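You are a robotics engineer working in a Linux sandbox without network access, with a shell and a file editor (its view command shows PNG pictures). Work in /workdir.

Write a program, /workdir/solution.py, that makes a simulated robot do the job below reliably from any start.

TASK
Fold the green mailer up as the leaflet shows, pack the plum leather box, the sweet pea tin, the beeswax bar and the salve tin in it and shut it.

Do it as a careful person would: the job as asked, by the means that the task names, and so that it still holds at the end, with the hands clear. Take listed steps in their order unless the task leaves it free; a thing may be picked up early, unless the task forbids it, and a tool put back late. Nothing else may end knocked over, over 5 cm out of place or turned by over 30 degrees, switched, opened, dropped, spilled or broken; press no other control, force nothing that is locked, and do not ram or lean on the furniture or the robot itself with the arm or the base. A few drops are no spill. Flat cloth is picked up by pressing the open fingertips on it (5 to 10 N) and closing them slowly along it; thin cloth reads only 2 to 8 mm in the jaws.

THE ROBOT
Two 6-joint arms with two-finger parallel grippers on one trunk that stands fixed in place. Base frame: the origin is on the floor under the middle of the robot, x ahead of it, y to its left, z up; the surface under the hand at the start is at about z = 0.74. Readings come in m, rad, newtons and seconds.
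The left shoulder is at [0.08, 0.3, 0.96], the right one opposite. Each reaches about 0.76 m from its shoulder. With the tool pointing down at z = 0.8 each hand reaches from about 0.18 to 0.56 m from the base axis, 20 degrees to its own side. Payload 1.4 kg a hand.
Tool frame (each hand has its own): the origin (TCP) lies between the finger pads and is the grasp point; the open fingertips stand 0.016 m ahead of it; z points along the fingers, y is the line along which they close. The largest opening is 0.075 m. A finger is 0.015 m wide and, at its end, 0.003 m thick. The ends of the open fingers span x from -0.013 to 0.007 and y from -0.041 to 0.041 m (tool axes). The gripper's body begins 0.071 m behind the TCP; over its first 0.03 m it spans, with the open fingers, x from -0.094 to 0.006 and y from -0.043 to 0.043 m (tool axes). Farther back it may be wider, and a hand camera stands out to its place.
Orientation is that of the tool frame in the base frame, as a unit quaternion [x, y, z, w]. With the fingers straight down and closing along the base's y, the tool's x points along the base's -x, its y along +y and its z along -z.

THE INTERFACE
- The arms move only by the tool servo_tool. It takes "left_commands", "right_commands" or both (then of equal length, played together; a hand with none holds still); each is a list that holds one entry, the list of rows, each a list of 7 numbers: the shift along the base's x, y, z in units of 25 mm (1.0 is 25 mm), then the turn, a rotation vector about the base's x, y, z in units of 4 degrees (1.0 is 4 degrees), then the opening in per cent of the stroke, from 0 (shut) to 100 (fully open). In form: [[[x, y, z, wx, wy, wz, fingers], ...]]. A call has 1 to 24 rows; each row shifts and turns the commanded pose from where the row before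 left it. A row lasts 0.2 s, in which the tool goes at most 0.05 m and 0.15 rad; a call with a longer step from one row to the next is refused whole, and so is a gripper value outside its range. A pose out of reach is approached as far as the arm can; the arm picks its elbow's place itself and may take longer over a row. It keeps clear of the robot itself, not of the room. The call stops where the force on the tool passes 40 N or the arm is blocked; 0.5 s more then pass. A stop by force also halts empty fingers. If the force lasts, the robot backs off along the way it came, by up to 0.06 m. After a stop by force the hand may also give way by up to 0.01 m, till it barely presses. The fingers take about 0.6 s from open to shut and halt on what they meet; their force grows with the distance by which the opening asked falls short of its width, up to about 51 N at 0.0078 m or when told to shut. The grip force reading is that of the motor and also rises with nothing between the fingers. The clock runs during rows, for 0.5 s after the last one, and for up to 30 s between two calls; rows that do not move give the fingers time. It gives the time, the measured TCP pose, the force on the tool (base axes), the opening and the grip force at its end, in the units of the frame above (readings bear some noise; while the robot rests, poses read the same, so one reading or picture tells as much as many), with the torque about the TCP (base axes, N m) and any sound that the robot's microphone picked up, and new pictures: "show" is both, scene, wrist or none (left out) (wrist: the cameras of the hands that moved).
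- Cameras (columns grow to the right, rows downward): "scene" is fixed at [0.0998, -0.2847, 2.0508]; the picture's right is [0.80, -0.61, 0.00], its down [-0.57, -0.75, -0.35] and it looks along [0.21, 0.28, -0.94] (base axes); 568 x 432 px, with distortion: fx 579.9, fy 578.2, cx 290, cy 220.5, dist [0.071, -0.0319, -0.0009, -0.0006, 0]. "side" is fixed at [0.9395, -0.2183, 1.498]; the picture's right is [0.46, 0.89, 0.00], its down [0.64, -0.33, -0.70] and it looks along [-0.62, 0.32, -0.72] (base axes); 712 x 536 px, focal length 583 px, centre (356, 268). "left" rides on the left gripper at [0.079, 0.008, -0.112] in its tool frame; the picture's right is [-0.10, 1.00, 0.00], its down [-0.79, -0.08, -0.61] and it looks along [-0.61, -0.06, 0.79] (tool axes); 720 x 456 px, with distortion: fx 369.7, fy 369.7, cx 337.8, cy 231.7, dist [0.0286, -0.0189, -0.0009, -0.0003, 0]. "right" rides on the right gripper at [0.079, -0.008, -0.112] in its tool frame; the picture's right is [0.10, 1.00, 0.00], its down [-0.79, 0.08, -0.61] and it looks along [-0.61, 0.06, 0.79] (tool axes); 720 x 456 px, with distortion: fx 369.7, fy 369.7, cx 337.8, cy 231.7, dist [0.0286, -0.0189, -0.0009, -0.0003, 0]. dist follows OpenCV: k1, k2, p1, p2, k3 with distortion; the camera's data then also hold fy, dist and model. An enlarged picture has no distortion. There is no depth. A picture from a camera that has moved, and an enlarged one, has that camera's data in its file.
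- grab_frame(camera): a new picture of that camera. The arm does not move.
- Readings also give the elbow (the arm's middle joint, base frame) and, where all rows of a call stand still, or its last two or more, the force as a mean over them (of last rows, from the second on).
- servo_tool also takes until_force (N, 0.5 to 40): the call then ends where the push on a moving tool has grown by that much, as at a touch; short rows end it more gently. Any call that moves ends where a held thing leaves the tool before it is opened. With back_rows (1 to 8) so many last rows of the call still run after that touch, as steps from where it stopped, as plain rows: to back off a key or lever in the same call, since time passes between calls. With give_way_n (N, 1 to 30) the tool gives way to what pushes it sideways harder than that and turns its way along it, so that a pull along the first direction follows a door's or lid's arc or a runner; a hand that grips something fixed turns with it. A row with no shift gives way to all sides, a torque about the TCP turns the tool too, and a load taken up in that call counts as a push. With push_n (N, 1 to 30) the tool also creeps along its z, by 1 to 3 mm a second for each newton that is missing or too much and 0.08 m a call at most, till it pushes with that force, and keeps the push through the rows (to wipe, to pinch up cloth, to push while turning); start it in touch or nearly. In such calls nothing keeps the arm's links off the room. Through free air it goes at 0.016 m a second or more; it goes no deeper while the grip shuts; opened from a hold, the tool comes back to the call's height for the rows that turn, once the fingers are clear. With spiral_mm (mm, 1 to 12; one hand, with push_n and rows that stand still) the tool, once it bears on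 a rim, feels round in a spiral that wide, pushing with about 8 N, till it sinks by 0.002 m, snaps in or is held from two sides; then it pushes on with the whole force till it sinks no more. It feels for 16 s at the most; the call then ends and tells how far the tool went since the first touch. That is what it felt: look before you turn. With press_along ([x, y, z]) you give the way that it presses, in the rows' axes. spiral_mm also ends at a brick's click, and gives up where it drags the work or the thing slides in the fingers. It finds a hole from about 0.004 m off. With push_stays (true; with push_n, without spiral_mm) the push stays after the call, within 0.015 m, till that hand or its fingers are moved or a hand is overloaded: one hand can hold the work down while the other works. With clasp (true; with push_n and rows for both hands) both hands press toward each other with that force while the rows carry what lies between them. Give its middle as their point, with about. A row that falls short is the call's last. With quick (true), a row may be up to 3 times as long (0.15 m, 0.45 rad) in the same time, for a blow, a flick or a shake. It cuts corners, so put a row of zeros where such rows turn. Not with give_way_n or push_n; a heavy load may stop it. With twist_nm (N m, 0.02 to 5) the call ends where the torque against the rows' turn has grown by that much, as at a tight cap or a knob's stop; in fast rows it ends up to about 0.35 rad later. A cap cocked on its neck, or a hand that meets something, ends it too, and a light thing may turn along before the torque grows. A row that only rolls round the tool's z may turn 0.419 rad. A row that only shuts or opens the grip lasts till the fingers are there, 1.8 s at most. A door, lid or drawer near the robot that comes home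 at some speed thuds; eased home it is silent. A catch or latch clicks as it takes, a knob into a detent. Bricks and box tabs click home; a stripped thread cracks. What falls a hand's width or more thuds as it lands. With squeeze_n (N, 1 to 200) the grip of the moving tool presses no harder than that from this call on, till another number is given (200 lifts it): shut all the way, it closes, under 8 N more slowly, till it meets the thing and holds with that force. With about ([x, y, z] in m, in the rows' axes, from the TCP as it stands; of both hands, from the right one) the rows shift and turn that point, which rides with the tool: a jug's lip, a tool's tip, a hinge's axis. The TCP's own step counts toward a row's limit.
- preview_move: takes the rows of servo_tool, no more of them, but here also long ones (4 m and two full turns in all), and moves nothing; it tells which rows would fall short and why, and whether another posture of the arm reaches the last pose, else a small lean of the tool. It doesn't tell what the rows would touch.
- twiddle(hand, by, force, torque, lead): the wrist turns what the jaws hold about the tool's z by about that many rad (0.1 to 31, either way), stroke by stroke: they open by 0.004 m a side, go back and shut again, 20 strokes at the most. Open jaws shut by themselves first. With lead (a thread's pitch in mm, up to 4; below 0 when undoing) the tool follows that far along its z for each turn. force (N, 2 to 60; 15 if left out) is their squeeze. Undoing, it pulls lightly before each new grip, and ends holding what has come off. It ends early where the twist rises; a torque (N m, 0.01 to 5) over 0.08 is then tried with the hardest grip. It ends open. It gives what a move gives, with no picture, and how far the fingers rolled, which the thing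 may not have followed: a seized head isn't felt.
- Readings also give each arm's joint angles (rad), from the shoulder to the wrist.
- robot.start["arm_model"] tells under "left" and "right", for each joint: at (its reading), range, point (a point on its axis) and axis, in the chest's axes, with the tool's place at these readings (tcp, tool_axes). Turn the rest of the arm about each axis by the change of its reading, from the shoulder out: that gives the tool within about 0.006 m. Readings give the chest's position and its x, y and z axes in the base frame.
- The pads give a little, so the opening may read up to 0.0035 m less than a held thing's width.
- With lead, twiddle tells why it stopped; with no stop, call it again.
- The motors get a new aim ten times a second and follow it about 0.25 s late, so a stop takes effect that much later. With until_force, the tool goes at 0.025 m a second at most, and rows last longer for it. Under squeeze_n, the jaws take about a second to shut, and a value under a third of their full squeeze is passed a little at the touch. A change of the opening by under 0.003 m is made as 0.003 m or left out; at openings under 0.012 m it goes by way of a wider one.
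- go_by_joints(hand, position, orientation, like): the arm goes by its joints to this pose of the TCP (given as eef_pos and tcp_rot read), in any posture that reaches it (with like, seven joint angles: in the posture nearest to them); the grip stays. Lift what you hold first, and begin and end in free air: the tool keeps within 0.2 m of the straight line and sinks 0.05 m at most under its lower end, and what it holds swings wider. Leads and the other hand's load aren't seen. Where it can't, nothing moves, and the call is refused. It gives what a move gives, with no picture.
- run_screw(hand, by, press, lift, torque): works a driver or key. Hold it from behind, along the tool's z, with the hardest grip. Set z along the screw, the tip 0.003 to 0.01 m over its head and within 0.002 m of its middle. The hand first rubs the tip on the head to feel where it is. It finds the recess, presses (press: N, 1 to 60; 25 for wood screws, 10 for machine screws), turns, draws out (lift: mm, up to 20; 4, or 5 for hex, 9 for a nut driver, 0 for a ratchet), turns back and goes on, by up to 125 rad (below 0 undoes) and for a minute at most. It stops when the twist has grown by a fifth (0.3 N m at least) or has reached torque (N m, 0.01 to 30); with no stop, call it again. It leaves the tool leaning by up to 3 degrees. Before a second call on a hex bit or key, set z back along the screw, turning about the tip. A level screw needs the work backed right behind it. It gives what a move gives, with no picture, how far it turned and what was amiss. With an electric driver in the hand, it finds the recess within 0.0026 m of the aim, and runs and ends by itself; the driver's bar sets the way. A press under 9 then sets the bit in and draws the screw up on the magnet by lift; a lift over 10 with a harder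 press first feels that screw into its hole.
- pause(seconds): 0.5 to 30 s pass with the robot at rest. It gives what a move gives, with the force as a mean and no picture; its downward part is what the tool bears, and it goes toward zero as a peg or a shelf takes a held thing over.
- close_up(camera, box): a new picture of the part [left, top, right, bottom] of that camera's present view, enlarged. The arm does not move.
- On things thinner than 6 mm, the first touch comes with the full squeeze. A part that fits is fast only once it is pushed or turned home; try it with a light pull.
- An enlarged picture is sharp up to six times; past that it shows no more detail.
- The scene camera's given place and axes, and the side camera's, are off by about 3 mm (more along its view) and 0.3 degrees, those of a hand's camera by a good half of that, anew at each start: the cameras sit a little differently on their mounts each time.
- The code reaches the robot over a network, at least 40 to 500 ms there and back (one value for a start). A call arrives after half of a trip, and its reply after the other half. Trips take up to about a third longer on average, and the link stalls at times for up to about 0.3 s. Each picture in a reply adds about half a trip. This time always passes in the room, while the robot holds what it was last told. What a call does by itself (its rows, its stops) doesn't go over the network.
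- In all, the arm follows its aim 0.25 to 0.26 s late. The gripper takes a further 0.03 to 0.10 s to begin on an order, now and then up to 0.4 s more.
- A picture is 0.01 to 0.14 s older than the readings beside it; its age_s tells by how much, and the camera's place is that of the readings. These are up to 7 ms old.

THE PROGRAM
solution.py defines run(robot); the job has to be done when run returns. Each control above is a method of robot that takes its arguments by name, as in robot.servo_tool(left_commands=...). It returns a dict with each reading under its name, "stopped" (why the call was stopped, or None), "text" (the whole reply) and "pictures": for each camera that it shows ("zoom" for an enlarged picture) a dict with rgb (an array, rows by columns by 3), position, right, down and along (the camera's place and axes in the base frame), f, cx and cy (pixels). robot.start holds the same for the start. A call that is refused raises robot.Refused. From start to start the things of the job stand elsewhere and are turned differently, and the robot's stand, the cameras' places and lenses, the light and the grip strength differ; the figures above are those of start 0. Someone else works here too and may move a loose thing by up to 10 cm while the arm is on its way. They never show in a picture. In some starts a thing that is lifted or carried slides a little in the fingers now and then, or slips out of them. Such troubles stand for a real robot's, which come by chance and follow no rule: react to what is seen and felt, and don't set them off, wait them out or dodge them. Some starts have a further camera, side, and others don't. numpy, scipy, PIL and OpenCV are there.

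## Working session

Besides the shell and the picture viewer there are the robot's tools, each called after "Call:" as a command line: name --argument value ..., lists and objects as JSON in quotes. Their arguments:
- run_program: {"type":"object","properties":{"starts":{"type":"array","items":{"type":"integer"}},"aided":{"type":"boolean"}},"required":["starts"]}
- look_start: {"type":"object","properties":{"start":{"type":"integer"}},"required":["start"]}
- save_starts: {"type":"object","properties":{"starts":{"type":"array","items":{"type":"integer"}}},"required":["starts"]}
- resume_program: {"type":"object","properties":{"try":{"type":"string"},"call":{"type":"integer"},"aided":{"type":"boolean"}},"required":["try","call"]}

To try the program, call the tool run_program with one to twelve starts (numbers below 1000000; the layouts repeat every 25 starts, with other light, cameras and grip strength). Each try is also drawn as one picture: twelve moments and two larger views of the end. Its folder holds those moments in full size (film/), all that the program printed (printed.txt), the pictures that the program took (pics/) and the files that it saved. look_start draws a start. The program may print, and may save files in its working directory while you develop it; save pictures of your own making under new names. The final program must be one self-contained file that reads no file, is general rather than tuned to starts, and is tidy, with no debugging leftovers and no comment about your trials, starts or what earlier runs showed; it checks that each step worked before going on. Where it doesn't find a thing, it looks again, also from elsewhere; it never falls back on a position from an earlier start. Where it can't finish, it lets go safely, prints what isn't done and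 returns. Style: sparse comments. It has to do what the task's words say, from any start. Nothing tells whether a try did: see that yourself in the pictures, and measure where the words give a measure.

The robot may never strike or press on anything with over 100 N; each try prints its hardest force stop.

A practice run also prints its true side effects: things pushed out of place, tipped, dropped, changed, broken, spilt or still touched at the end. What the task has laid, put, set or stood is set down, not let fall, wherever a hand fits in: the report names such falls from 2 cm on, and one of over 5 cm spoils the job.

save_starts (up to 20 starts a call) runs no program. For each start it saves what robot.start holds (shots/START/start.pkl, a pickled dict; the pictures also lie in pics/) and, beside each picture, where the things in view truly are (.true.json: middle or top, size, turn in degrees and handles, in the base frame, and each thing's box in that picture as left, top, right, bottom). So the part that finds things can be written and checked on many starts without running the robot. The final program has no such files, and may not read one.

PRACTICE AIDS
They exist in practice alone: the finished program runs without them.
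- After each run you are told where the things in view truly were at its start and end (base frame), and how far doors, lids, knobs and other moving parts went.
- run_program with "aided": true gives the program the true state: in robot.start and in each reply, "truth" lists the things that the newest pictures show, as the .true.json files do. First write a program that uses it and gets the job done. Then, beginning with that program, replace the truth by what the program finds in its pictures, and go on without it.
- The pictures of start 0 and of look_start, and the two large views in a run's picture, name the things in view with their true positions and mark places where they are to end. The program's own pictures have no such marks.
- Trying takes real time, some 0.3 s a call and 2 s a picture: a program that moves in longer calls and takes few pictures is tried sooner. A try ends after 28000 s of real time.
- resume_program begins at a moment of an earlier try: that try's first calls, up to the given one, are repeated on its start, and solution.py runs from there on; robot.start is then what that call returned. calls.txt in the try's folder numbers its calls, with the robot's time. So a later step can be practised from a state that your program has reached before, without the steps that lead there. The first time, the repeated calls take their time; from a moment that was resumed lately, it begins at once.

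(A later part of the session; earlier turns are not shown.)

```bash
cd /workdir; sed -n 1,330p src/g_work.py
```

```text
def facing(z, x):
    z = unit(z)
    x = unit(x - z * (z @ x))
    return np.c_[x, np.cross(z, x), z]


def by_tip(R, point, tip=TIP):
    return pose(R, point - R @ tip)


def upright(most):
    return ORIENTATIONS[-ORIENTATIONS[:, 2, 2] > np.cos(rad(most))]


def crease(fold, angle, rest):
    """About the torque that holds a crease at this angle."""
    return PANELS[fold].length * (0.75 + angle / 400) * min((angle - rest) / (12 + 0.8 * max(rest, 0)), 1)


def rest_after(angle):
    return 0.58 * (angle - 12)


DIRECTIONS = np.array([unit(d) for d in product((-1, -0.4, 0, 0.4, 1), repeat=3) if max(map(abs, d)) == 1])
HOLD, CLAMP, BRIDGE, SQUEEZE, SPAN = 20, 14, 22, 28, 0.07
ROUTES = ((0.02, 12), (0.008, 150), (0.002, 150))
# Rolling a side: angles of its two top creases, the fingertip's place on the inner wall, tilt, push, drag, the outer finger's place.
ROLL = ((23, 9, 36, 11, 2, 0.5, 200), (30, 9, 26, 11, 3, 1, 200), (55, 9, 24, 11, 3.6, 0.5, 200), (80, 10, 24, 12, 4.3, 0.5, 200),
        (95, 18, 24, 12, 4.6, 1, 132), (93, 42, 29, 9, 4.3, 2, 126), (92, 62, 38, 4, 3.5, 2, 118), (90, 77, 46, 0, 3, 2, 115),
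        (90, 84, 49, 0, 1, 1, 114))
SIDES = {hand: [f'{hand} {name}' for name in ('outer', 'top', 'inner')] for hand in HANDS}
HOLDING = np.array([rot(EZ, rad(turn)) @ DOWN @ rot(EY, rad(lean)) for turn in range(0, 360, 30) for lean in (-12, 0, 12, 24)])
PARKED = {hand: Aim(pose(facing(-EZ, np.array([-0.5, s, 0])), (0.31, 0.3 * s, 0.93)), 0.04) for hand, s in SIDE.items()}


class Plan:
    """A stroke of one hand from a free entry on, with the pose in which the other hand holds the mailer down."""

    def __init__(self, cost, hand, entry, path, hold=None):
        self.cost, self.hand, self.entry, self.path, self.hold = cost, hand, entry, path, hold


class Key:
    """A moment of a stroke across a crease. The fingertip's place and its push are given outward and up."""

    def __init__(self, state, tip, tilt, gap, push):
        self.state, self.tip, self.tilt, self.gap, self.push = state, np.array(tip), tilt, gap, push


def dearer(plan, by):
    if plan:
        plan.cost += by
    return plan


def cheapest(plans, good=10):
    """The first plan that is good enough, else the best, else None."""
    found = []
    for plan in filter(None, plans):
        found.append(plan)
        if plan.cost < good:
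            break
    return min(found, key=lambda plan: plan.cost, default=None)


def best_plan(plans, what, good=10):
    plan = cheapest(plans, good)
    if not plan:
        raise NoPlan(f'no hand can get at the {what}')
    return plan


class Hands(Sight):
    """Travel through free space, and holding the mailer.

    The holding hand either presses it down, or has a grip: on an 'ear', the 'front', both 'ears', a 'side' or the 'back'."""

    holding, grip, way_out = None, None, None

    def fences(self):
        """Boxes round the leaflet and the neighbouring workplace; an item that lies there shows that they end sooner."""
        for T, _ in self.things.values():
            x, y, _ = T[:3, 3] - self.home
            if x > 0.3 and abs(y) > 0.12:
                self.bounds[int(y > 0)] = min(self.bounds[int(y > 0)], abs(y) - 0.06)
            self.bounds[2] = max(self.bounds[2], 0.075 - y)
            self.bounds[3] = max(self.bounds[3], (0.055 - y) * (x > 0.16))
        right, left, far, near = self.bounds
        leaflet = pose(rot(EY, rad(27)), self.home + 0.335 * EX) @ pose(p=(0.1, (left - right) / 2, 0.1))
        neighbours = [(pose(p=self.home + (x + 0.4, -0.2 - y, 0)), np.array([0.4, 0.2, height]))
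                      for x, y, height in ((-0.3, far, 0.15), (0.19, near, 0.045), (0.28, near, 0.11))]
        return [(leaflet, np.array([0.1, (left + right) / 2, 0.26])), *neighbours]

    def space(self, changes=None, without=()):
        panels = {name: T for name, T in self.belief.poses(changes).items() if name not in without}
        return Space(self.belief.joints, panels, self.fences() + [box for name, box in self.things.items() if name not in without], self.cargo)

    def grips(self, hand):
        return self.holding == hand and self.grip is not None

    def hold(self, hand, way_out, grip=None):
        self.let_go()
        self.holding, self.way_out, self.grip = hand, way_out, grip

    def room(self, hand, changes=None, without=(), alone=False):
        """The space of a working hand, beside the other one where that grips a wall or is to be parked."""
        other, space = OTHER[hand], self.space(changes, without)
        aim = self.arms[other].aim if self.grips(other) else PARKED[other] if alone else None
        return space.beside(other, aim.T, aim.gap, aim.push) if aim else space

    def way(self, hand, start, goal, space):
        """Aims along a clear way. The jaws change their opening on the way, or else travel with the smaller one."""
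        wide, small = (choice((start, goal), key=lambda aim: aim.gap) for choice in (max, min))
        choices = [{start.gap, goal.gap}]
        if wide.gap > small.gap and all(space.cost(hand, wide.T[None], gap)[0] < 30 for gap in steps(small.gap, wide.gap, 0.01)[:-1]):
            choices.append({small.gap})
        for ask, gaps in product(ROUTES, choices):
            poses = route(hand, start.T, goal.T, gaps, space, *ask)
            if poses:
                near = sum(space.cost(hand, np.array(poses), max(gaps), extra) > 30 for extra in (0.022, 0.04, 0.06))
                pace = 0.45 + 0.3 * np.max([np.pad(near, 2)[k:k + len(poses)] for k in (1, 2, 3)], 0)
                first, last = (gap if gap in gaps else small.gap for gap in (start.gap, goal.gap))
                way = [Aim(T, last if k > len(poses) // 3 else first, rows=pace[k]) for k, T in enumerate(poses)]
                return [Aim(start.T, first, rows=3)] * int(first != start.gap) + way + [Aim(goal.T, goal.gap, rows=0.01 if last == goal.gap else 3)]

    def ways(self, goals):
        """Clear ways for the hands, taken in the order given, or None."""
        now, ways, alone = {hand: arm.aim for hand, arm in self.arms.items()}, {}, self.space()
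        for hand, goal in goals.items():
            other = now[OTHER[hand]]
            space = alone.beside(OTHER[hand], other.T, other.gap, other.push)
            if space.cost(hand, goal.T[None], goal.gap)[0] > alone.cost(hand, goal.T[None], goal.gap)[0] + TIGHT:
                return None
            ways[hand], now[hand] = self.way(hand, now[hand], goal, space), goal
            if not ways[hand]:
                return None
        return ways

    def together(self, ways):
        balls = []
        for hand, way in ways.items():
            at = spread(self.arms[hand].aim, way, 0.045, 0.135)[1]
            balls.append(body(hand, solve_joints(hand, np.array([at(t).T for t in np.arange(1, 20) / 20])), STROKE, COARSE))
        return apart(*balls).min() > ARM_MARGIN

    def arrange(self, goals, last=False):
        """Bring the hands to these aims through free space."""
        goals = {hand: goal for hand, goal in goals.items()
                 if max(*distance(self.arms[hand].aim.T, goal.T), abs(self.arms[hand].aim.gap - goal.gap)) > 1e-4}
        if not goals:
            return
        if self.holding in goals:
            self.let_go()
        ways = self.ways(goals) or len(goals) > 1 and self.ways(dict(reversed(goals.items())))
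        if not ways:
            if last:
                raise Failure('there is no clear way for the hands')
            self.arrange({hand: Aim(PARKED[hand].T, 0) if hand in self.cargo else PARKED[hand]
                          for hand in HANDS if hand in goals or not self.grips(hand)}, True)
            return self.arrange(goals, True)
        for batch in [ways] if len(ways) > 1 and self.together(ways) else [dict([way]) for way in ways.items()]:
            self.move(batch, 0.045, 0.135, carrying=bool(self.cargo))

    def alone(self, hand, goal):
        """Bring a hand to this aim, and the other out of its way unless it has a grip."""
        other = OTHER[hand]
        self.arrange({hand: goal} if self.grips(other) else {other: PARKED[other], hand: goal})

    def way_off(self, hand, T, gap, space):
        """The nearest free pose to which a hand gets straight from where it touches."""
        lengths = np.arange(0.007, 0.08, 0.007)
        poses = pose(p=DIRECTIONS[:, None] * lengths[:, None]) @ T
        pierced = space.pierced(hand, np.concatenate([[[T]] * len(poses), poses], 1), gap)
        best = np.argsort(space.cost(hand, poses[:, 1], gap, 0.009) + 1e4 * pierced[:, 3])[:36]
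        poses = poses[best]
        cost = space.cost(hand, poses.reshape(-1, 4, 4), gap, 0.009).reshape(poses.shape[:2]) + 1e4 * pierced[best]
        total = np.cumsum(cost, 1) / 4 + 6 * cost + 400 * lengths + 3 * (poses[:, -1:, :3, 3] - T[:3, 3]) @ T[:3, 2] / lengths[-1]
        return poses[:, 2:].reshape(-1, 4, 4)[total[:, 2:].argmin()]

    def holder(self, hand, names, spaces, points, pushes):
        """The best pose in which an open hand holds the mailer down against these pushes, its lack of room and its drawbacks."""
        M, poses = self.belief.M, self.belief.poses()
        grid = np.array([(x, y, CARD) for x in np.arange(-0.05, 0.26, 0.025) for y in np.arange(-0.224, 0.23, 0.032)])
        T = M @ by_tip(HOLDING[None], grid[:, None]).reshape(-1, 4, 4)
        if self.holding == hand:
            T = np.r_[T, [self.arms[hand].aim.T]]
        for jaw in (1, -1):
            tips = T[:, :3] @ (0, jaw * SPAN / 2, TIP[2], 1)
            T = T[np.min([PANELS[name].beyond(apply(inv(poses[name]), tips)[:, :2]) for name in names], 0) < -0.009]
        twist = np.abs(np.cross(T[:, None, :3, 3] - points, pushes)[..., 2]).max(1)
        wish = (twist / 0.12) ** 2 + (deg(np.arccos(-T[:, 2, 2])) / 8) ** 2 + 4 * np.any(T != self.arms[hand].aim.T, (1, 2))
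        strokes = np.stack([pose(p=0.03 * EZ) @ T] + [T] * len(spaces), 1)
        best, worst = choose(hand, strokes, [Station(spaces[0], SPAN)] + [Station(space, SPAN, -HOLD * EZ) for space in spaces], wish)
        return T[best], worst, wish[best]

    def held(self, cost, hand, entry, path, states, supports=('floor',)):
        """The plan for a stroke through these states with a hold by the other hand, or None."""
        if self.grips(OTHER[hand]):
            return Plan(cost, hand, entry, path)
        spaces = [self.space(state).beside(hand, aim.T, aim.gap, aim.push) for state, aim in zip(states, path)]
        points, pushes = np.array([apply(aim.T, TIP) for aim in path]), np.array([aim.push for aim in path])
        hold, tight, drawback = self.holder(OTHER[hand], supports, spaces, points, pushes)
        log('   plan', hand, round(cost), round(tight), round(drawback, 1), (apply(inv(self.belief.M), hold[:3, 3]) * 1000).round())
        return Plan(cost + tight + drawback, hand, entry, path, hold) if tight < TIGHT else None

    def begin(self, plan):
        """Go to the plan's entry, hold the mailer down, look from close by and move the plan to where the mailer is seen."""
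        other, before = OTHER[plan.hand], self.belief.M
        if plan.hold is None:
            self.alone(plan.hand, plan.entry)
        elif self.holding == other and np.all(plan.hold == self.arms[other].aim.T):
            self.arrange({plan.hand: plan.entry})
        else:
            self.arrange({plan.hand: plan.entry, other: Aim(shifted(plan.hold, 0.03 * EZ), SPAN)})
        if plan.hold is not None and self.holding != other:
            self.arrange({other: Aim(shifted(plan.hold, 0.03 * EZ), SPAN)})
            self.move({other: [Aim(shifted(plan.hold, 0.009 * EZ))]}, 0.012)
            self.touch({other: [Aim(plan.hold), Aim(plan.hold, SPAN, -2 * EZ, 3), Aim(plan.hold, SPAN, -HOLD * EZ)]})
            self.hold(other, 0.03 * EZ)
        self.glance(plan.hand)
        shift, turn = distance(self.belief.M, before)
        if shift > 0.012 or turn > rad(5):
            raise Failure('the mailer has moved')
        change = self.belief.M @ inv(before)
        return [Aim(change @ aim.T, aim.gap, change[:3, :3] @ aim.push) for aim in plan.path]

    def touch(self, paths):
        """A slow move into contact; a force stop at the first touch is no harm."""
        try:
            self.move(paths, 0.003)
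        except Stopped:
            self.move(paths, 0.002)

    def let_go(self):
        hand = self.holding
        if hand:
            T, self.holding, self.grip = self.arms[hand].aim.T, None, None
            if self.arms[hand].aim.gap < 0.005:
                self.move({hand: [Aim(T, push=-EZ / 2)]})
                self.arms[hand].contact = TIP
                self.move({hand: [Aim(T, min(self.arms[hand].gap + 0.024, STROKE))]}, squeeze_n=200)
                self.move({hand: [Aim(shifted(T, self.way_out))]}, 0.018)
            else:
                self.move({hand: [Aim(T, push=-2 * EZ), Aim(shifted(T, 0.005 * EZ), rows=1.5), Aim(shifted(T, self.way_out))]}, 0.02)
            self.arms[hand].contact = TIP

    def slide(self, goal):
        """Drag the mailer to this pose by the wall that is gripped, if the hand can."""
        hand, M = self.holding, self.belief.M
        places = [between(M, goal, share) for share in steps(0, 1, 0.25)]
        path = np.array([place @ inv(M) @ self.arms[hand].aim.T for place in places])
        costs = [self.room(hand, {'floor': place}, PANELS, True).cost(hand, T[None], 0.01, push=-CLAMP * EZ)[0] for place, T in zip(places, path)]
        log('   slide', hand, np.round(costs))
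        if max(costs) < costs[0] + TIGHT:
            self.arrange({OTHER[hand]: PARKED[OTHER[hand]]})
            self.move({hand: [Aim(T, 0, -1.5 * EZ) for T in path]}, 0.012, 0.06)
            self.move({hand: [Aim(path[-1], 0, -CLAMP * EZ, 3)]})
            self.way_out = goal[:3, :3] @ M[:3, :3].T @ self.way_out
            self.belief.put(goal, 0.006)
            self.look()

    def creased(self, fold, angle):
        self.belief.set(fold, max(self.belief[fold][0], rad(rest_after(angle))), rad(4 + angle / 25))


class Work(Hands):
    """The strokes that fold the card."""

    def edge_keys(self, fold, name, spot, way, finger, angles, force, depth, tilt, gap, bend=()):
        """Keys that push a panel's edge up; force, depth, tilt and gap are tables over the angle."""
        keys, start, sunk = [], angles[0], None
        for angle in angles:
            state = {fold: angle, **{other: max(self.belief.angles[other], min(0.8 * (angle - start), most)) for other, most in zip(bend, (24, 11))}}
            edge = apply(panel_poses(np.eye(4), {**self.belief.angles, **state})[name], spot)
            u, z, sunk = edge @ way, edge[2], min(edge[2], 0.015) if sunk is None else sunk
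            push, deep, lean, wide = (np.interp(angle, *table) for table in (force, depth, tilt, gap))
            need = crease(fold, angle, start)
            lift = max((need - push * z) / max(u - PANELS[fold].point @ way, 0.01), -0.3 * push)
            deep, lean = max(deep / 1000, sunk), rad(lean)
            u += (finger < 0) * (0.003 + 0.107 * deep) - deep * np.sin(lean)
            keys.append(Key(state, (u, max(z - deep * np.cos(lean), 0)), deg(lean), wide / 1000, (-push, lift)))
        return keys

    def plan_across(self, hand, way, finger, keys, places, leans, touched, supports=('floor',), signs=(1, -1)):
        """The best stroke through the keys by the outer (1) or the inner (-1) finger.

        Places along the crease and pairs of first and last sideways leans come with what each costs."""
        M, first = self.belief.M, keys[0]
        out, along = M[:3, :3] @ way, M[:3, :3] @ np.cross(EZ, way)
        keys = [Key(first.state, first.tip + offset, first.tilt, first.gap, (0, 0)) for offset in ((0.011, 0.035), (0.011, 0))] + keys
        shares = np.clip((np.array([max(key.state.values()) + sum(key.state.values()) for key in keys]) - 50) / 90, 0, 1)
        strokes, wish = [], []
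        for (place, dislike), sign, (start, end, strain) in product(places, signs, leans):
            strokes.append([])
            wish.append(dislike + strain)
            for key, share in zip(keys, shares):
                lean = start + share * (end - start)
                R = rot(along, rad(key.tilt)) @ rot(out, rad(lean)) @ facing(-EZ, sign * along)
                tip = TIP + (0.006 * np.clip(-sign * lean / 4, -1, 1) * (1 - share), finger * sign * key.gap / 2, 0)
                strokes[-1].append(by_tip(R, M[:3, 3] + key.tip[0] * out + place * along + key.tip[1] * EZ, tip))
        pushes = [key.push[0] * out + key.push[1] * EZ for key in keys]
        stations = [Station(self.room(hand, key.state, touched * (k > 1)), key.gap, push) for k, (key, push) in enumerate(zip(keys, pushes))]
        best, worst = choose(hand, np.array(strokes), stations, wish)
        log('   across', hand, round(worst), round(wish[best], 1), str(list(product(places, signs, leans))[best]).replace('np.float64', ''))
        if worst < TIGHT:
            entry, *path = (Aim(T, key.gap, push) for T, key, push in zip(strokes[best], keys, pushes))
            return self.held(worst + wish[best], hand, entry, path, [key.state for key in keys[1:]], supports)

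    def meet(self, plan):
        """Set a finger against the edge; returns the rest of the stroke, moved to where the edge was felt."""
        hand, (beside, edge, *arc) = plan.hand, self.begin(plan)
        out = unit(beside.T[:3, 3] - edge.T[:3, 3])
        down = -2 * EZ * (apply(beside.T, TIP)[2] < TABLE_Z + 0.006)
        self.move({hand: [Aim(shifted(beside.T, 0.008 * EZ))]}, 0.012)
        self.settle([hand], 0.004)
        self.touch({hand: [Aim(beside.T, push=down)]})
        if not down.any():
            return [edge, *arc]
        self.move({hand: [Aim(edge.T, push=0.75 * down), Aim(edge.T, push=edge.push + down / 2)]}, 0.005)
        miss = self.arms[hand].T[:3, 3] - edge.T[:3, 3]
        log('   miss', (miss @ self.belief.M[:3, :3] * 1000).round(1))
        if abs(miss @ out) < 0.011:
            return [Aim(shifted(aim.T, miss), aim.gap, aim.push) for aim in arc]

    def leave(self, hand, out):
        T = self.arms[hand].aim.T
        self.move({hand: [Aim(shifted(T, d * out + h * EZ)) for d, h in ((0.003, 0), (0.014, 0.012), (0.014, 0.03))]}, 0.015)
```

```bash
cd /workdir; sed -n 331,610p src/g_work.py
```

```text
    def plan_pry(self, hand, wall):
        ear, way = f'{hand} {wall} ear', SIDE[hand] * EY
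        keys = self.edge_keys(ear, ear, 0.1666 * way, way, 1, steps(0, 44, 9), ((0, 44), (5, 4.4)), ([0], [0]), ([0], [5]), ([0], [50]))
        places = [(SIDE[hand] * PANELS[wall].axis[1] * x, 0) for x in mm(88, 96, 104)]
        return self.plan_across(hand, way, 1, keys, places, [(a, a, (a / 3) ** 2) for a in range(-12, 13, 4)], [ear], ('floor', wall))

    def pry(self, plan):
        """Lift a flat panel by the friction of a finger pad against its edge."""
        arc = self.meet(plan)
        if arc:
            self.move({plan.hand: arc}, 0.009)
            self.report()
        self.leave(plan.hand, SIDE[plan.hand] * self.belief.M[:3, 1])

    def plan_grip(self, hand):
        """A grip on the front wall, from its present slant to upright."""
        M, s, now = self.belief.M, SIDE[hand], self.belief.angles['front']
        axis, angles = (PANELS['front'].point, EY), steps(max(now, min(now + 25, 62)), 87, 12)
        strokes, wish = [], []
        for y, lean in product((45, 60, 75), (8, 16, 24)):
            upright = by_tip(rot(EX, -s * rad(lean)) @ facing(-EZ, s * EY), mm(-66.5, s * y, 41))
            arc = [hinge(*axis, rad(a - 90)) @ upright for a in angles]
            first = by_tip(arc[0][:3, :3], apply(hinge(*axis, rad(now - 90)) @ upright, TIP))
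            strokes.append(M @ [shifted(first, -0.05 * first[:3, 2]), first, *arc])
            wish.append(((y - 60) / 10) ** 2 + ((lean - 16) / 5) ** 2)
        stations = [Station(self.room(hand, None, without, True), 0.04) for without in ([], ['front'])]
        stations += [Station(self.space({'front': a}, ['front']), 0, -CLAMP * EZ * (a > 86)) for a in angles]
        best, worst = choose(hand, np.array(strokes), stations, wish)
        log('   grip', hand, round(worst), best)
        if worst < TIGHT:
            entry, first, *arc = strokes[best]
            return Plan(worst, hand, Aim(entry, 0.04), [Aim(first, 0.04)] + [Aim(T, 0, -3 * EZ) for T in arc])

    def grip_front(self, plan):
        """Grip the front wall and stand it upright; this hand then holds the mailer."""
        hand, (first, shut, *arc) = plan.hand, self.begin(plan)
        self.move({hand: [Aim(shifted(first.T, -0.03 * first.T[:3, 2]))]}, 0.012)
        self.settle([hand], 0.004)
        self.move({hand: [first]}, 0.012)
        self.move({hand: [Aim(first.T, 0.018), Aim(shut.T, 0, -EZ, 3)]}, rest=2, squeeze_n=40)
        self.let_go()
        self.arrange({OTHER[hand]: PARKED[OTHER[hand]]}, True)
        self.move({hand: arc + [Aim(arc[-1].T, 0, -CLAMP * EZ)]}, 0.008, 0.06)
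        self.hold(hand, -0.045 * arc[-1].T[:3, 2], 'front')
        self.belief.set('front', rad(87), rad(3))

    def plan_bridge(self, hand):
        """The open fingers' slanted edges laid across both ears of one side, which holds the front and the back upright."""
        s, ear, now = SIDE[hand], f'{hand} back ear', self.belief.angles['back']
        angles, ears, gap = steps(now, 92, 10), [ear, f'{hand} front ear'], 0.067
        frames = [self.belief.poses({'back': a})[ear] for a in angles]
        options, strokes = list(product((36, 40, 45, 50), (-0.01, 0, 0.012), (-10, 0, 10))), []
        for lean, along, turn in options:
            R = self.belief.M[:3, :3] @ rot(EZ, rad(turn)) @ rot(EX, -s * rad(lean)) @ facing(-EZ, -s * EY)
            bar = SLANT + along * unit((-88, 0, -73)) + EY * np.sign(R[:, 1] @ self.belief.M[:3, 0]) * (gap / 2 + 0.0025)
            path = [by_tip(R, apply(frame, mm(129.5, s * 134, 1.4)), bar) for frame in frames]
            strokes.append([shifted(path[0], 0.03 * EZ), *path])
        pushes = [-crease('back', a, now - 3) / 0.029 * frame[:3, 0] for a, frame in zip(angles, frames)]
        stations = [Station(self.room(hand), gap)] + [Station(self.room(hand, {'back': a}, ears), gap, push) for a, push in zip(angles, pushes)]
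        stations[-1].push = -BRIDGE * EZ
        best, worst = choose(hand, np.array(strokes), stations, [((lean - 41) / 4) ** 2 + (along / 0.008) ** 2 + (turn / 4) ** 2 for lean, along, turn in options])
        log('   bridge', hand, round(worst), options[best])
        if worst < TIGHT:
            entry, *path = strokes[best]
            return Plan(worst, hand, Aim(entry, gap), [Aim(T, gap, push) for T, push in zip(path, pushes)])

    def bridge(self, plan):
        hand, path = plan.hand, self.begin(plan)
        self.arms[hand].contact = SLANT
        self.move({hand: [Aim(shifted(path[0].T, 0.008 * EZ))]}, 0.012)
        self.settle([hand], 0.004)
        self.move({hand: path + [Aim(path[-1].T, push=-BRIDGE * EZ, rows=3)]}, 0.006)
        self.report()
        self.hold(hand, 0.03 * EZ, 'ears')
        self.draw_walls()

    def draw_walls(self):
        """Close the jaws that bridge the ears a little, which draws the front and the back inward."""
        aim = self.arms[self.holding].aim
        self.move({self.holding: [Aim(aim.T, aim.gap - 0.007, aim.push, 3)]})
        for wall in ('front', 'back'):
            self.belief.set(wall, rad(90), rad(2))
        self.review()

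    def plan_flap(self, hand, force, tilt):
        outer, top, inner = SIDES[hand]
        way = SIDE[hand] * EY
        keys = self.edge_keys(outer, inner, 0.2483 * way, way, 1, (0, 4, 9, 16, 24, 33, 44, 56), ((10, 35, 60), (force, 2.8, 1.5)),
                              ((24, 56), (0, 12)), ([0], [tilt]), ([0], [60]), (top, inner))
        leans = [(-SIDE[hand] * a, -SIDE[hand] * b, (a / 3) ** 2 + ((b - a) / 12) ** 2) for a in range(-4, 13, 4) for b in range(-8, 33, 8)]
        return self.plan_across(hand, way, 1, keys, [(x, 0) for x in mm(-16, -8, 0, 8, 16)], leans, SIDES[hand])

    def plan_side(self, hand):
        outer, top, inner = SIDES[hand]
        way = SIDE[hand] * EY
        keys = self.edge_keys(outer, inner, 0.2483 * way, way, -1, steps(self.belief.angles[outer], 80, 12), ((35, 60), (2.2, 1.4)),
                              ([0], [24]), ([0], [11]), ((35, 70), (52, 70)), (top, inner))
        for first, second, radius, tilt, force, drag, outside in ROLL:
            state = {outer: 90, top: first, inner: second}
            frame = panel_poses(np.eye(4), state)[inner]
            tip = apply(frame, (0.1831 + radius / 1000) * way)
            u, push = tip @ way + 0.003 * (first < 70), force * frame[:3, 2] + drag * frame[:3, :3] @ way
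            keys.append(Key(state, (u, tip[2]), tilt, min(outside / 1000 - u, 0.07), (min(push @ way, 0), push[2])))
        places = [(-SIDE[hand] * x, ((x - 0.012) / 0.008) ** 2) for x in mm(4, 12, 20)]
        leans = [(-SIDE[hand] * a, -SIDE[hand] * b, ((b - a) / 12) ** 2 + ((b - 42) / 3) ** 2) for a in range(0, 33, 8) for b in (39, 42, 45)]
        return self.plan_across(hand, way, -1, keys, places, leans, [outer, top, inner, f'{hand} front ear', f'{hand} back ear'], signs=[SIDE[hand]])

    def roll_side(self, plan):
        """Pry a side up, roll its inner wall over and squeeze it home; this hand then grips the side."""
        hand, arc = plan.hand, self.meet(plan)
        out = SIDE[hand] * self.belief.M[:3, 1]
        if not arc:
            return self.leave(hand, out)
        self.move({hand: arc[:-4]}, 0.012)
        self.report()
        self.move({hand: arc[-4:]}, 0.007)
        self.report()
        self.seat(hand)

    def pinch(self, hand, squeeze):
        """Shut the jaws on a side wall; returns the pose into which the wall has drawn them."""
        arm, across = self.arms[hand], self.belief.M[:3, 1]
        self.move({hand: [Aim(arm.aim.T, 0)]}, rest=2, squeeze_n=squeeze)
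        return shifted(arm.aim.T, across * ((arm.T - arm.aim.T)[:3, 3] @ across))

    def seat(self, hand):
        """Pinch a rolled side shut and press its tabs home with the palm; this hand then grips the side."""
        arm, clicks = self.arms[hand], self.clicks
        for name, angle in zip(SIDES[hand], (90, 90, 80)):
            self.belief.set(name, rad(angle), rad(4))
        T = arm.aim.T
        try:
            for force in (14, 26, 30, 30):
                T = self.pinch(hand, 50) if force > 14 else T
                self.report()
                low, arm.contact = shifted(T, (TABLE_Z + 0.075 - apply(T, PALM)[2]) * EZ), PALM
                self.bear(hand, [Aim(T, 0, rows=2), Aim(low, 0, -10 * EZ, 4)], force, squeeze_n=6)
                self.report()
                if self.clicks >= clicks + 2:
                    break
                self.move({hand: [Aim(low, 0, -2 * EZ), Aim(T, 0, rows=2)]})
        finally:
            if self.clicks == clicks:
                arm.contact = TIP
                self.move({hand: [Aim(T, 0.04, rows=3), Aim(shifted(T, 0.03 * EZ)), Aim(shifted(T, 0.1 * EZ), SPAN)]}, 0.015, squeeze_n=200)
                for name in SIDES[hand]:
                    self.belief.set(name, rad(rest_after(90)), rad(10))
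            else:
                self.belief.lock(SIDES[hand])
        if self.clicks > clicks:
            self.move({hand: [Aim(low, 0, -CLAMP * EZ, 3)]}, squeeze_n=30)
            self.hold(hand, 0.075 * EZ, 'side')

    def bear(self, hand, path, force, **options):
        """Follow a path and press down at its end, with as much of this force as the other arm leaves room for."""
        while True:
            try:
                return self.move({hand: path + [Aim(path[-1].T, push=-force * EZ, rows=0.25 * force - 2)]}, 0.004, rest=2, **options)
            except TooNear:
                force -= 4
                if force < 12:
                    raise

    def plan_astride(self, hand):
        """The open jaws lowered over a folded side wall."""
        options = list(product((42, 34, 50, 26, 58), (-12, -24, 0, -36)))
        poses = self.belief.M @ np.array([by_tip(rot(EY, -rad(lean)) @ DOWN, mm(x, SIDE[hand] * 104.5, 42)) for lean, x in options])
        strokes = np.stack([pose(p=0.05 * EZ) @ poses, poses, poses], 1)
        stations = [Station(self.room(hand), 0.036), Station(self.room(hand, None, SIDES[hand]), 0.036),
                    Station(self.space(None, SIDES[hand] + [f'{hand} wing']), 0.01, -CLAMP * EZ)]
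        best, worst = choose(hand, strokes, stations, [abs(lean - 41) / 5 + abs(x + 14) / 10 for lean, x in options])
        log('   astride', hand, round(worst), options[best])
        if worst < TIGHT:
            return Plan(worst, hand, Aim(strokes[best, 0], 0.036), [Aim(poses[best], 0.036)])

    def grip_side(self, hand):
        """Hold the box by a side wall."""
        if not (self.holding == hand and self.grip == 'side'):
            self.let_go()
            aim, = self.begin(best_plan([self.plan_astride(hand)], 'side wall'))
            self.move({hand: [Aim(shifted(aim.T, 0.04 * EZ), rows=2), aim]}, 0.012)
            T = self.pinch(hand, 35)
            self.hold(hand, 0.05 * EZ, 'side')
            if self.arms[hand].gap < 0.004:
                self.let_go()
                raise Failure('the grip missed the side wall')
            self.move({hand: [Aim(T, 0, -CLAMP * EZ, 3)]})

    def plan_hoist(self, hand, wall, states):
        """A grip on both edges of a raised ear that takes its wall through these states."""
        s, frames = SIDE[hand], np.array([self.belief.poses(state)[wall] for state in states])
        options = list(product((1, -1), range(-8, 49, 8)))
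        grips = [by_tip(rot(EX, -s * rad(lean)) @ facing(-EZ, x * EY), mm(-100 * PANELS[wall].axis[1], s * (133 - lean / 6), 3.3 + 0.1 * abs(lean)))
                 for x, lean in options]
        strokes = np.array([[frames[0] @ shifted(T, 0.04 * EZ), *(frames @ T), frames[-1] @ T @ pose(p=-0.025 * EZ)] for T in grips])
        stations = [Station(self.room(hand, alone=True), STROKE)]
        stations += [Station(self.room(hand, state, [f'{hand} {wall} ear'], True), 0.064) for state in states + states[-1:]]
        best, worst = choose(hand, strokes, stations, [(lean / 12) ** 2 for _, lean in options])
        log('   hoist', hand, wall, round(max(state[wall] for state in states)), round(worst), options[best])
        if worst < TIGHT:
            entry, *path, _ = strokes[best]
            plan = Plan(worst, hand, Aim(entry, STROKE), [Aim(T, STROKE, -1.3 * EZ) for T in path])
            plan.states = states
            return plan

    def hoist(self, plan):
        hand, (grip, *arc) = plan.hand, self.begin(plan)
        up = unit((plan.entry.T - plan.path[0].T)[:3, 3])
        self.move({hand: [Aim(shifted(grip.T, 0.022 * up))]}, 0.012)
        self.settle([hand], 0.003)
        self.move({hand: [Aim(shifted(grip.T, 0.007 * up))]}, 0.008)
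        self.touch({hand: [Aim(grip.T, push=-EZ)]})
        self.move({hand: [Aim(grip.T, 0, -EZ)]}, rest=2, squeeze_n=SQUEEZE)
        self.hold(hand, -0.04 * grip.T[:3, 2], 'ear')
        if self.arms[hand].gap < 0.05:
            raise Failure('the grip missed the ear')
        self.move({hand: [Aim(B.T, 0, B.push, 0.01 + 3 * np.allclose(A.T, B.T)) for A, B in zip((grip, *arc), arc)]}, 0.01, 0.08)
        self.way_out = -0.04 * arc[-1].T[:3, 2]
        self.report()

    def behind(self, hand, names, spot, frame):
        """Puts the shut fingers, however they are turned, against the panels' outer face with their tips at the spot."""
        centres, radii, jaws = FINE[hand]
        near = (jaws != 0) & (centres[:, 2] > -0.03)
        centres, radii = centres[near] - TIP, radii[near]

        def place(R):
            X = centres @ R.transpose(0, 2, 1) @ frame[:3, :3]
            flat = (X[..., :2] + spot[:2]).reshape(-1, 2)
            over = np.min([PANELS[name].beyond(flat) for name in names], 0).reshape(X.shape[:2]) < 0.003
            sink = np.where(over, X[..., 2] + radii, 0).max(1)
            points = apply(frame, spot) - sink[:, None] * frame[:3, 2]
            return by_tip(R, points), (sink / 0.003) ** 2 + 8 * (1 + R[:, 2, 2]) ** 2 + 4 * (1 - R[:, :, 2] @ frame[:3, 2])

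        return place

    def plan_push(self, hand, names, spots, states, supports=('floor',), press=0):
        frames = [self.belief.poses(state)[names[0]] for state in states]
        spots, stations, other = np.broadcast_to(spots, (len(states), 3)), [], OTHER[hand]
        for k, (state, frame, spot) in enumerate(zip(states, frames, spots)):
            fold, angle = next(iter(state.items()))
            lever = np.linalg.norm(np.cross(spot - PANELS[fold].point, PANELS[fold].axis))
            push = crease(fold, angle, states[0][fold]) / lever * frame[:3, 2] - press * (k == len(states) - 1) * EZ
            stations.append(Station(self.room(hand, state), 0, push, self.behind(hand, names, spot, frame)))
        path, worst = steer(hand, stations)
        for again in (True, False):
            if worst > TIGHT:
                log('   steer', hand, worst)
                return None
            aims = [Aim(T, 0, station.push) for T, station in zip(path, stations)]
            plan = self.held(worst, hand, None, aims, states, supports)
            if plan:
                space = self.room(hand) if plan.hold is None else self.space().beside(other, plan.hold, SPAN, -HOLD * EZ)
                plan.entry, plan.states = Aim(self.way_off(hand, path[0], 0, space), 0), states
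                return plan
            if again:
                points, pushes = np.array([T[:3, 3] for T in path]), np.array([station.push for station in stations])
                guess = [station.space.beside(hand, by_tip(facing(f[:3, 2] * 0.3 - EZ - 0.7 * SIDE[hand] * EY, -EX), p), 0)
                         for station, f, p in zip(stations, frames, points)]
                hold = self.holder(other, supports, guess, points, pushes)[0]
                for station in stations:
                    station.space = station.space.beside(other, hold, SPAN, -HOLD * EZ)
                path, worst = steer(hand, stations)

    def push(self, plan):
        """Fold through the plan's states with shut fingertips."""
        hand, path = plan.hand, self.begin(plan)
        self.move({hand: path[:1]}, 0.008)
        self.move({hand: path[1:]}, 0.014)
        self.report()
        fold, angle = next(iter(plan.states[-1].items()))
        self.creased(fold, angle)
        rests, other = self.belief.angles, self.arms[OTHER[hand]].aim
        back = [aim.T for aim, state in zip(path, plan.states) if state[fold] > rests[fold] - 25]
        off = self.way_off(hand, back[0], 0, self.space().beside(OTHER[hand], other.T, other.gap, other.push))
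        self.move({hand: [Aim(T) for T in back[::-1] + [off]]}, 0.025)
```

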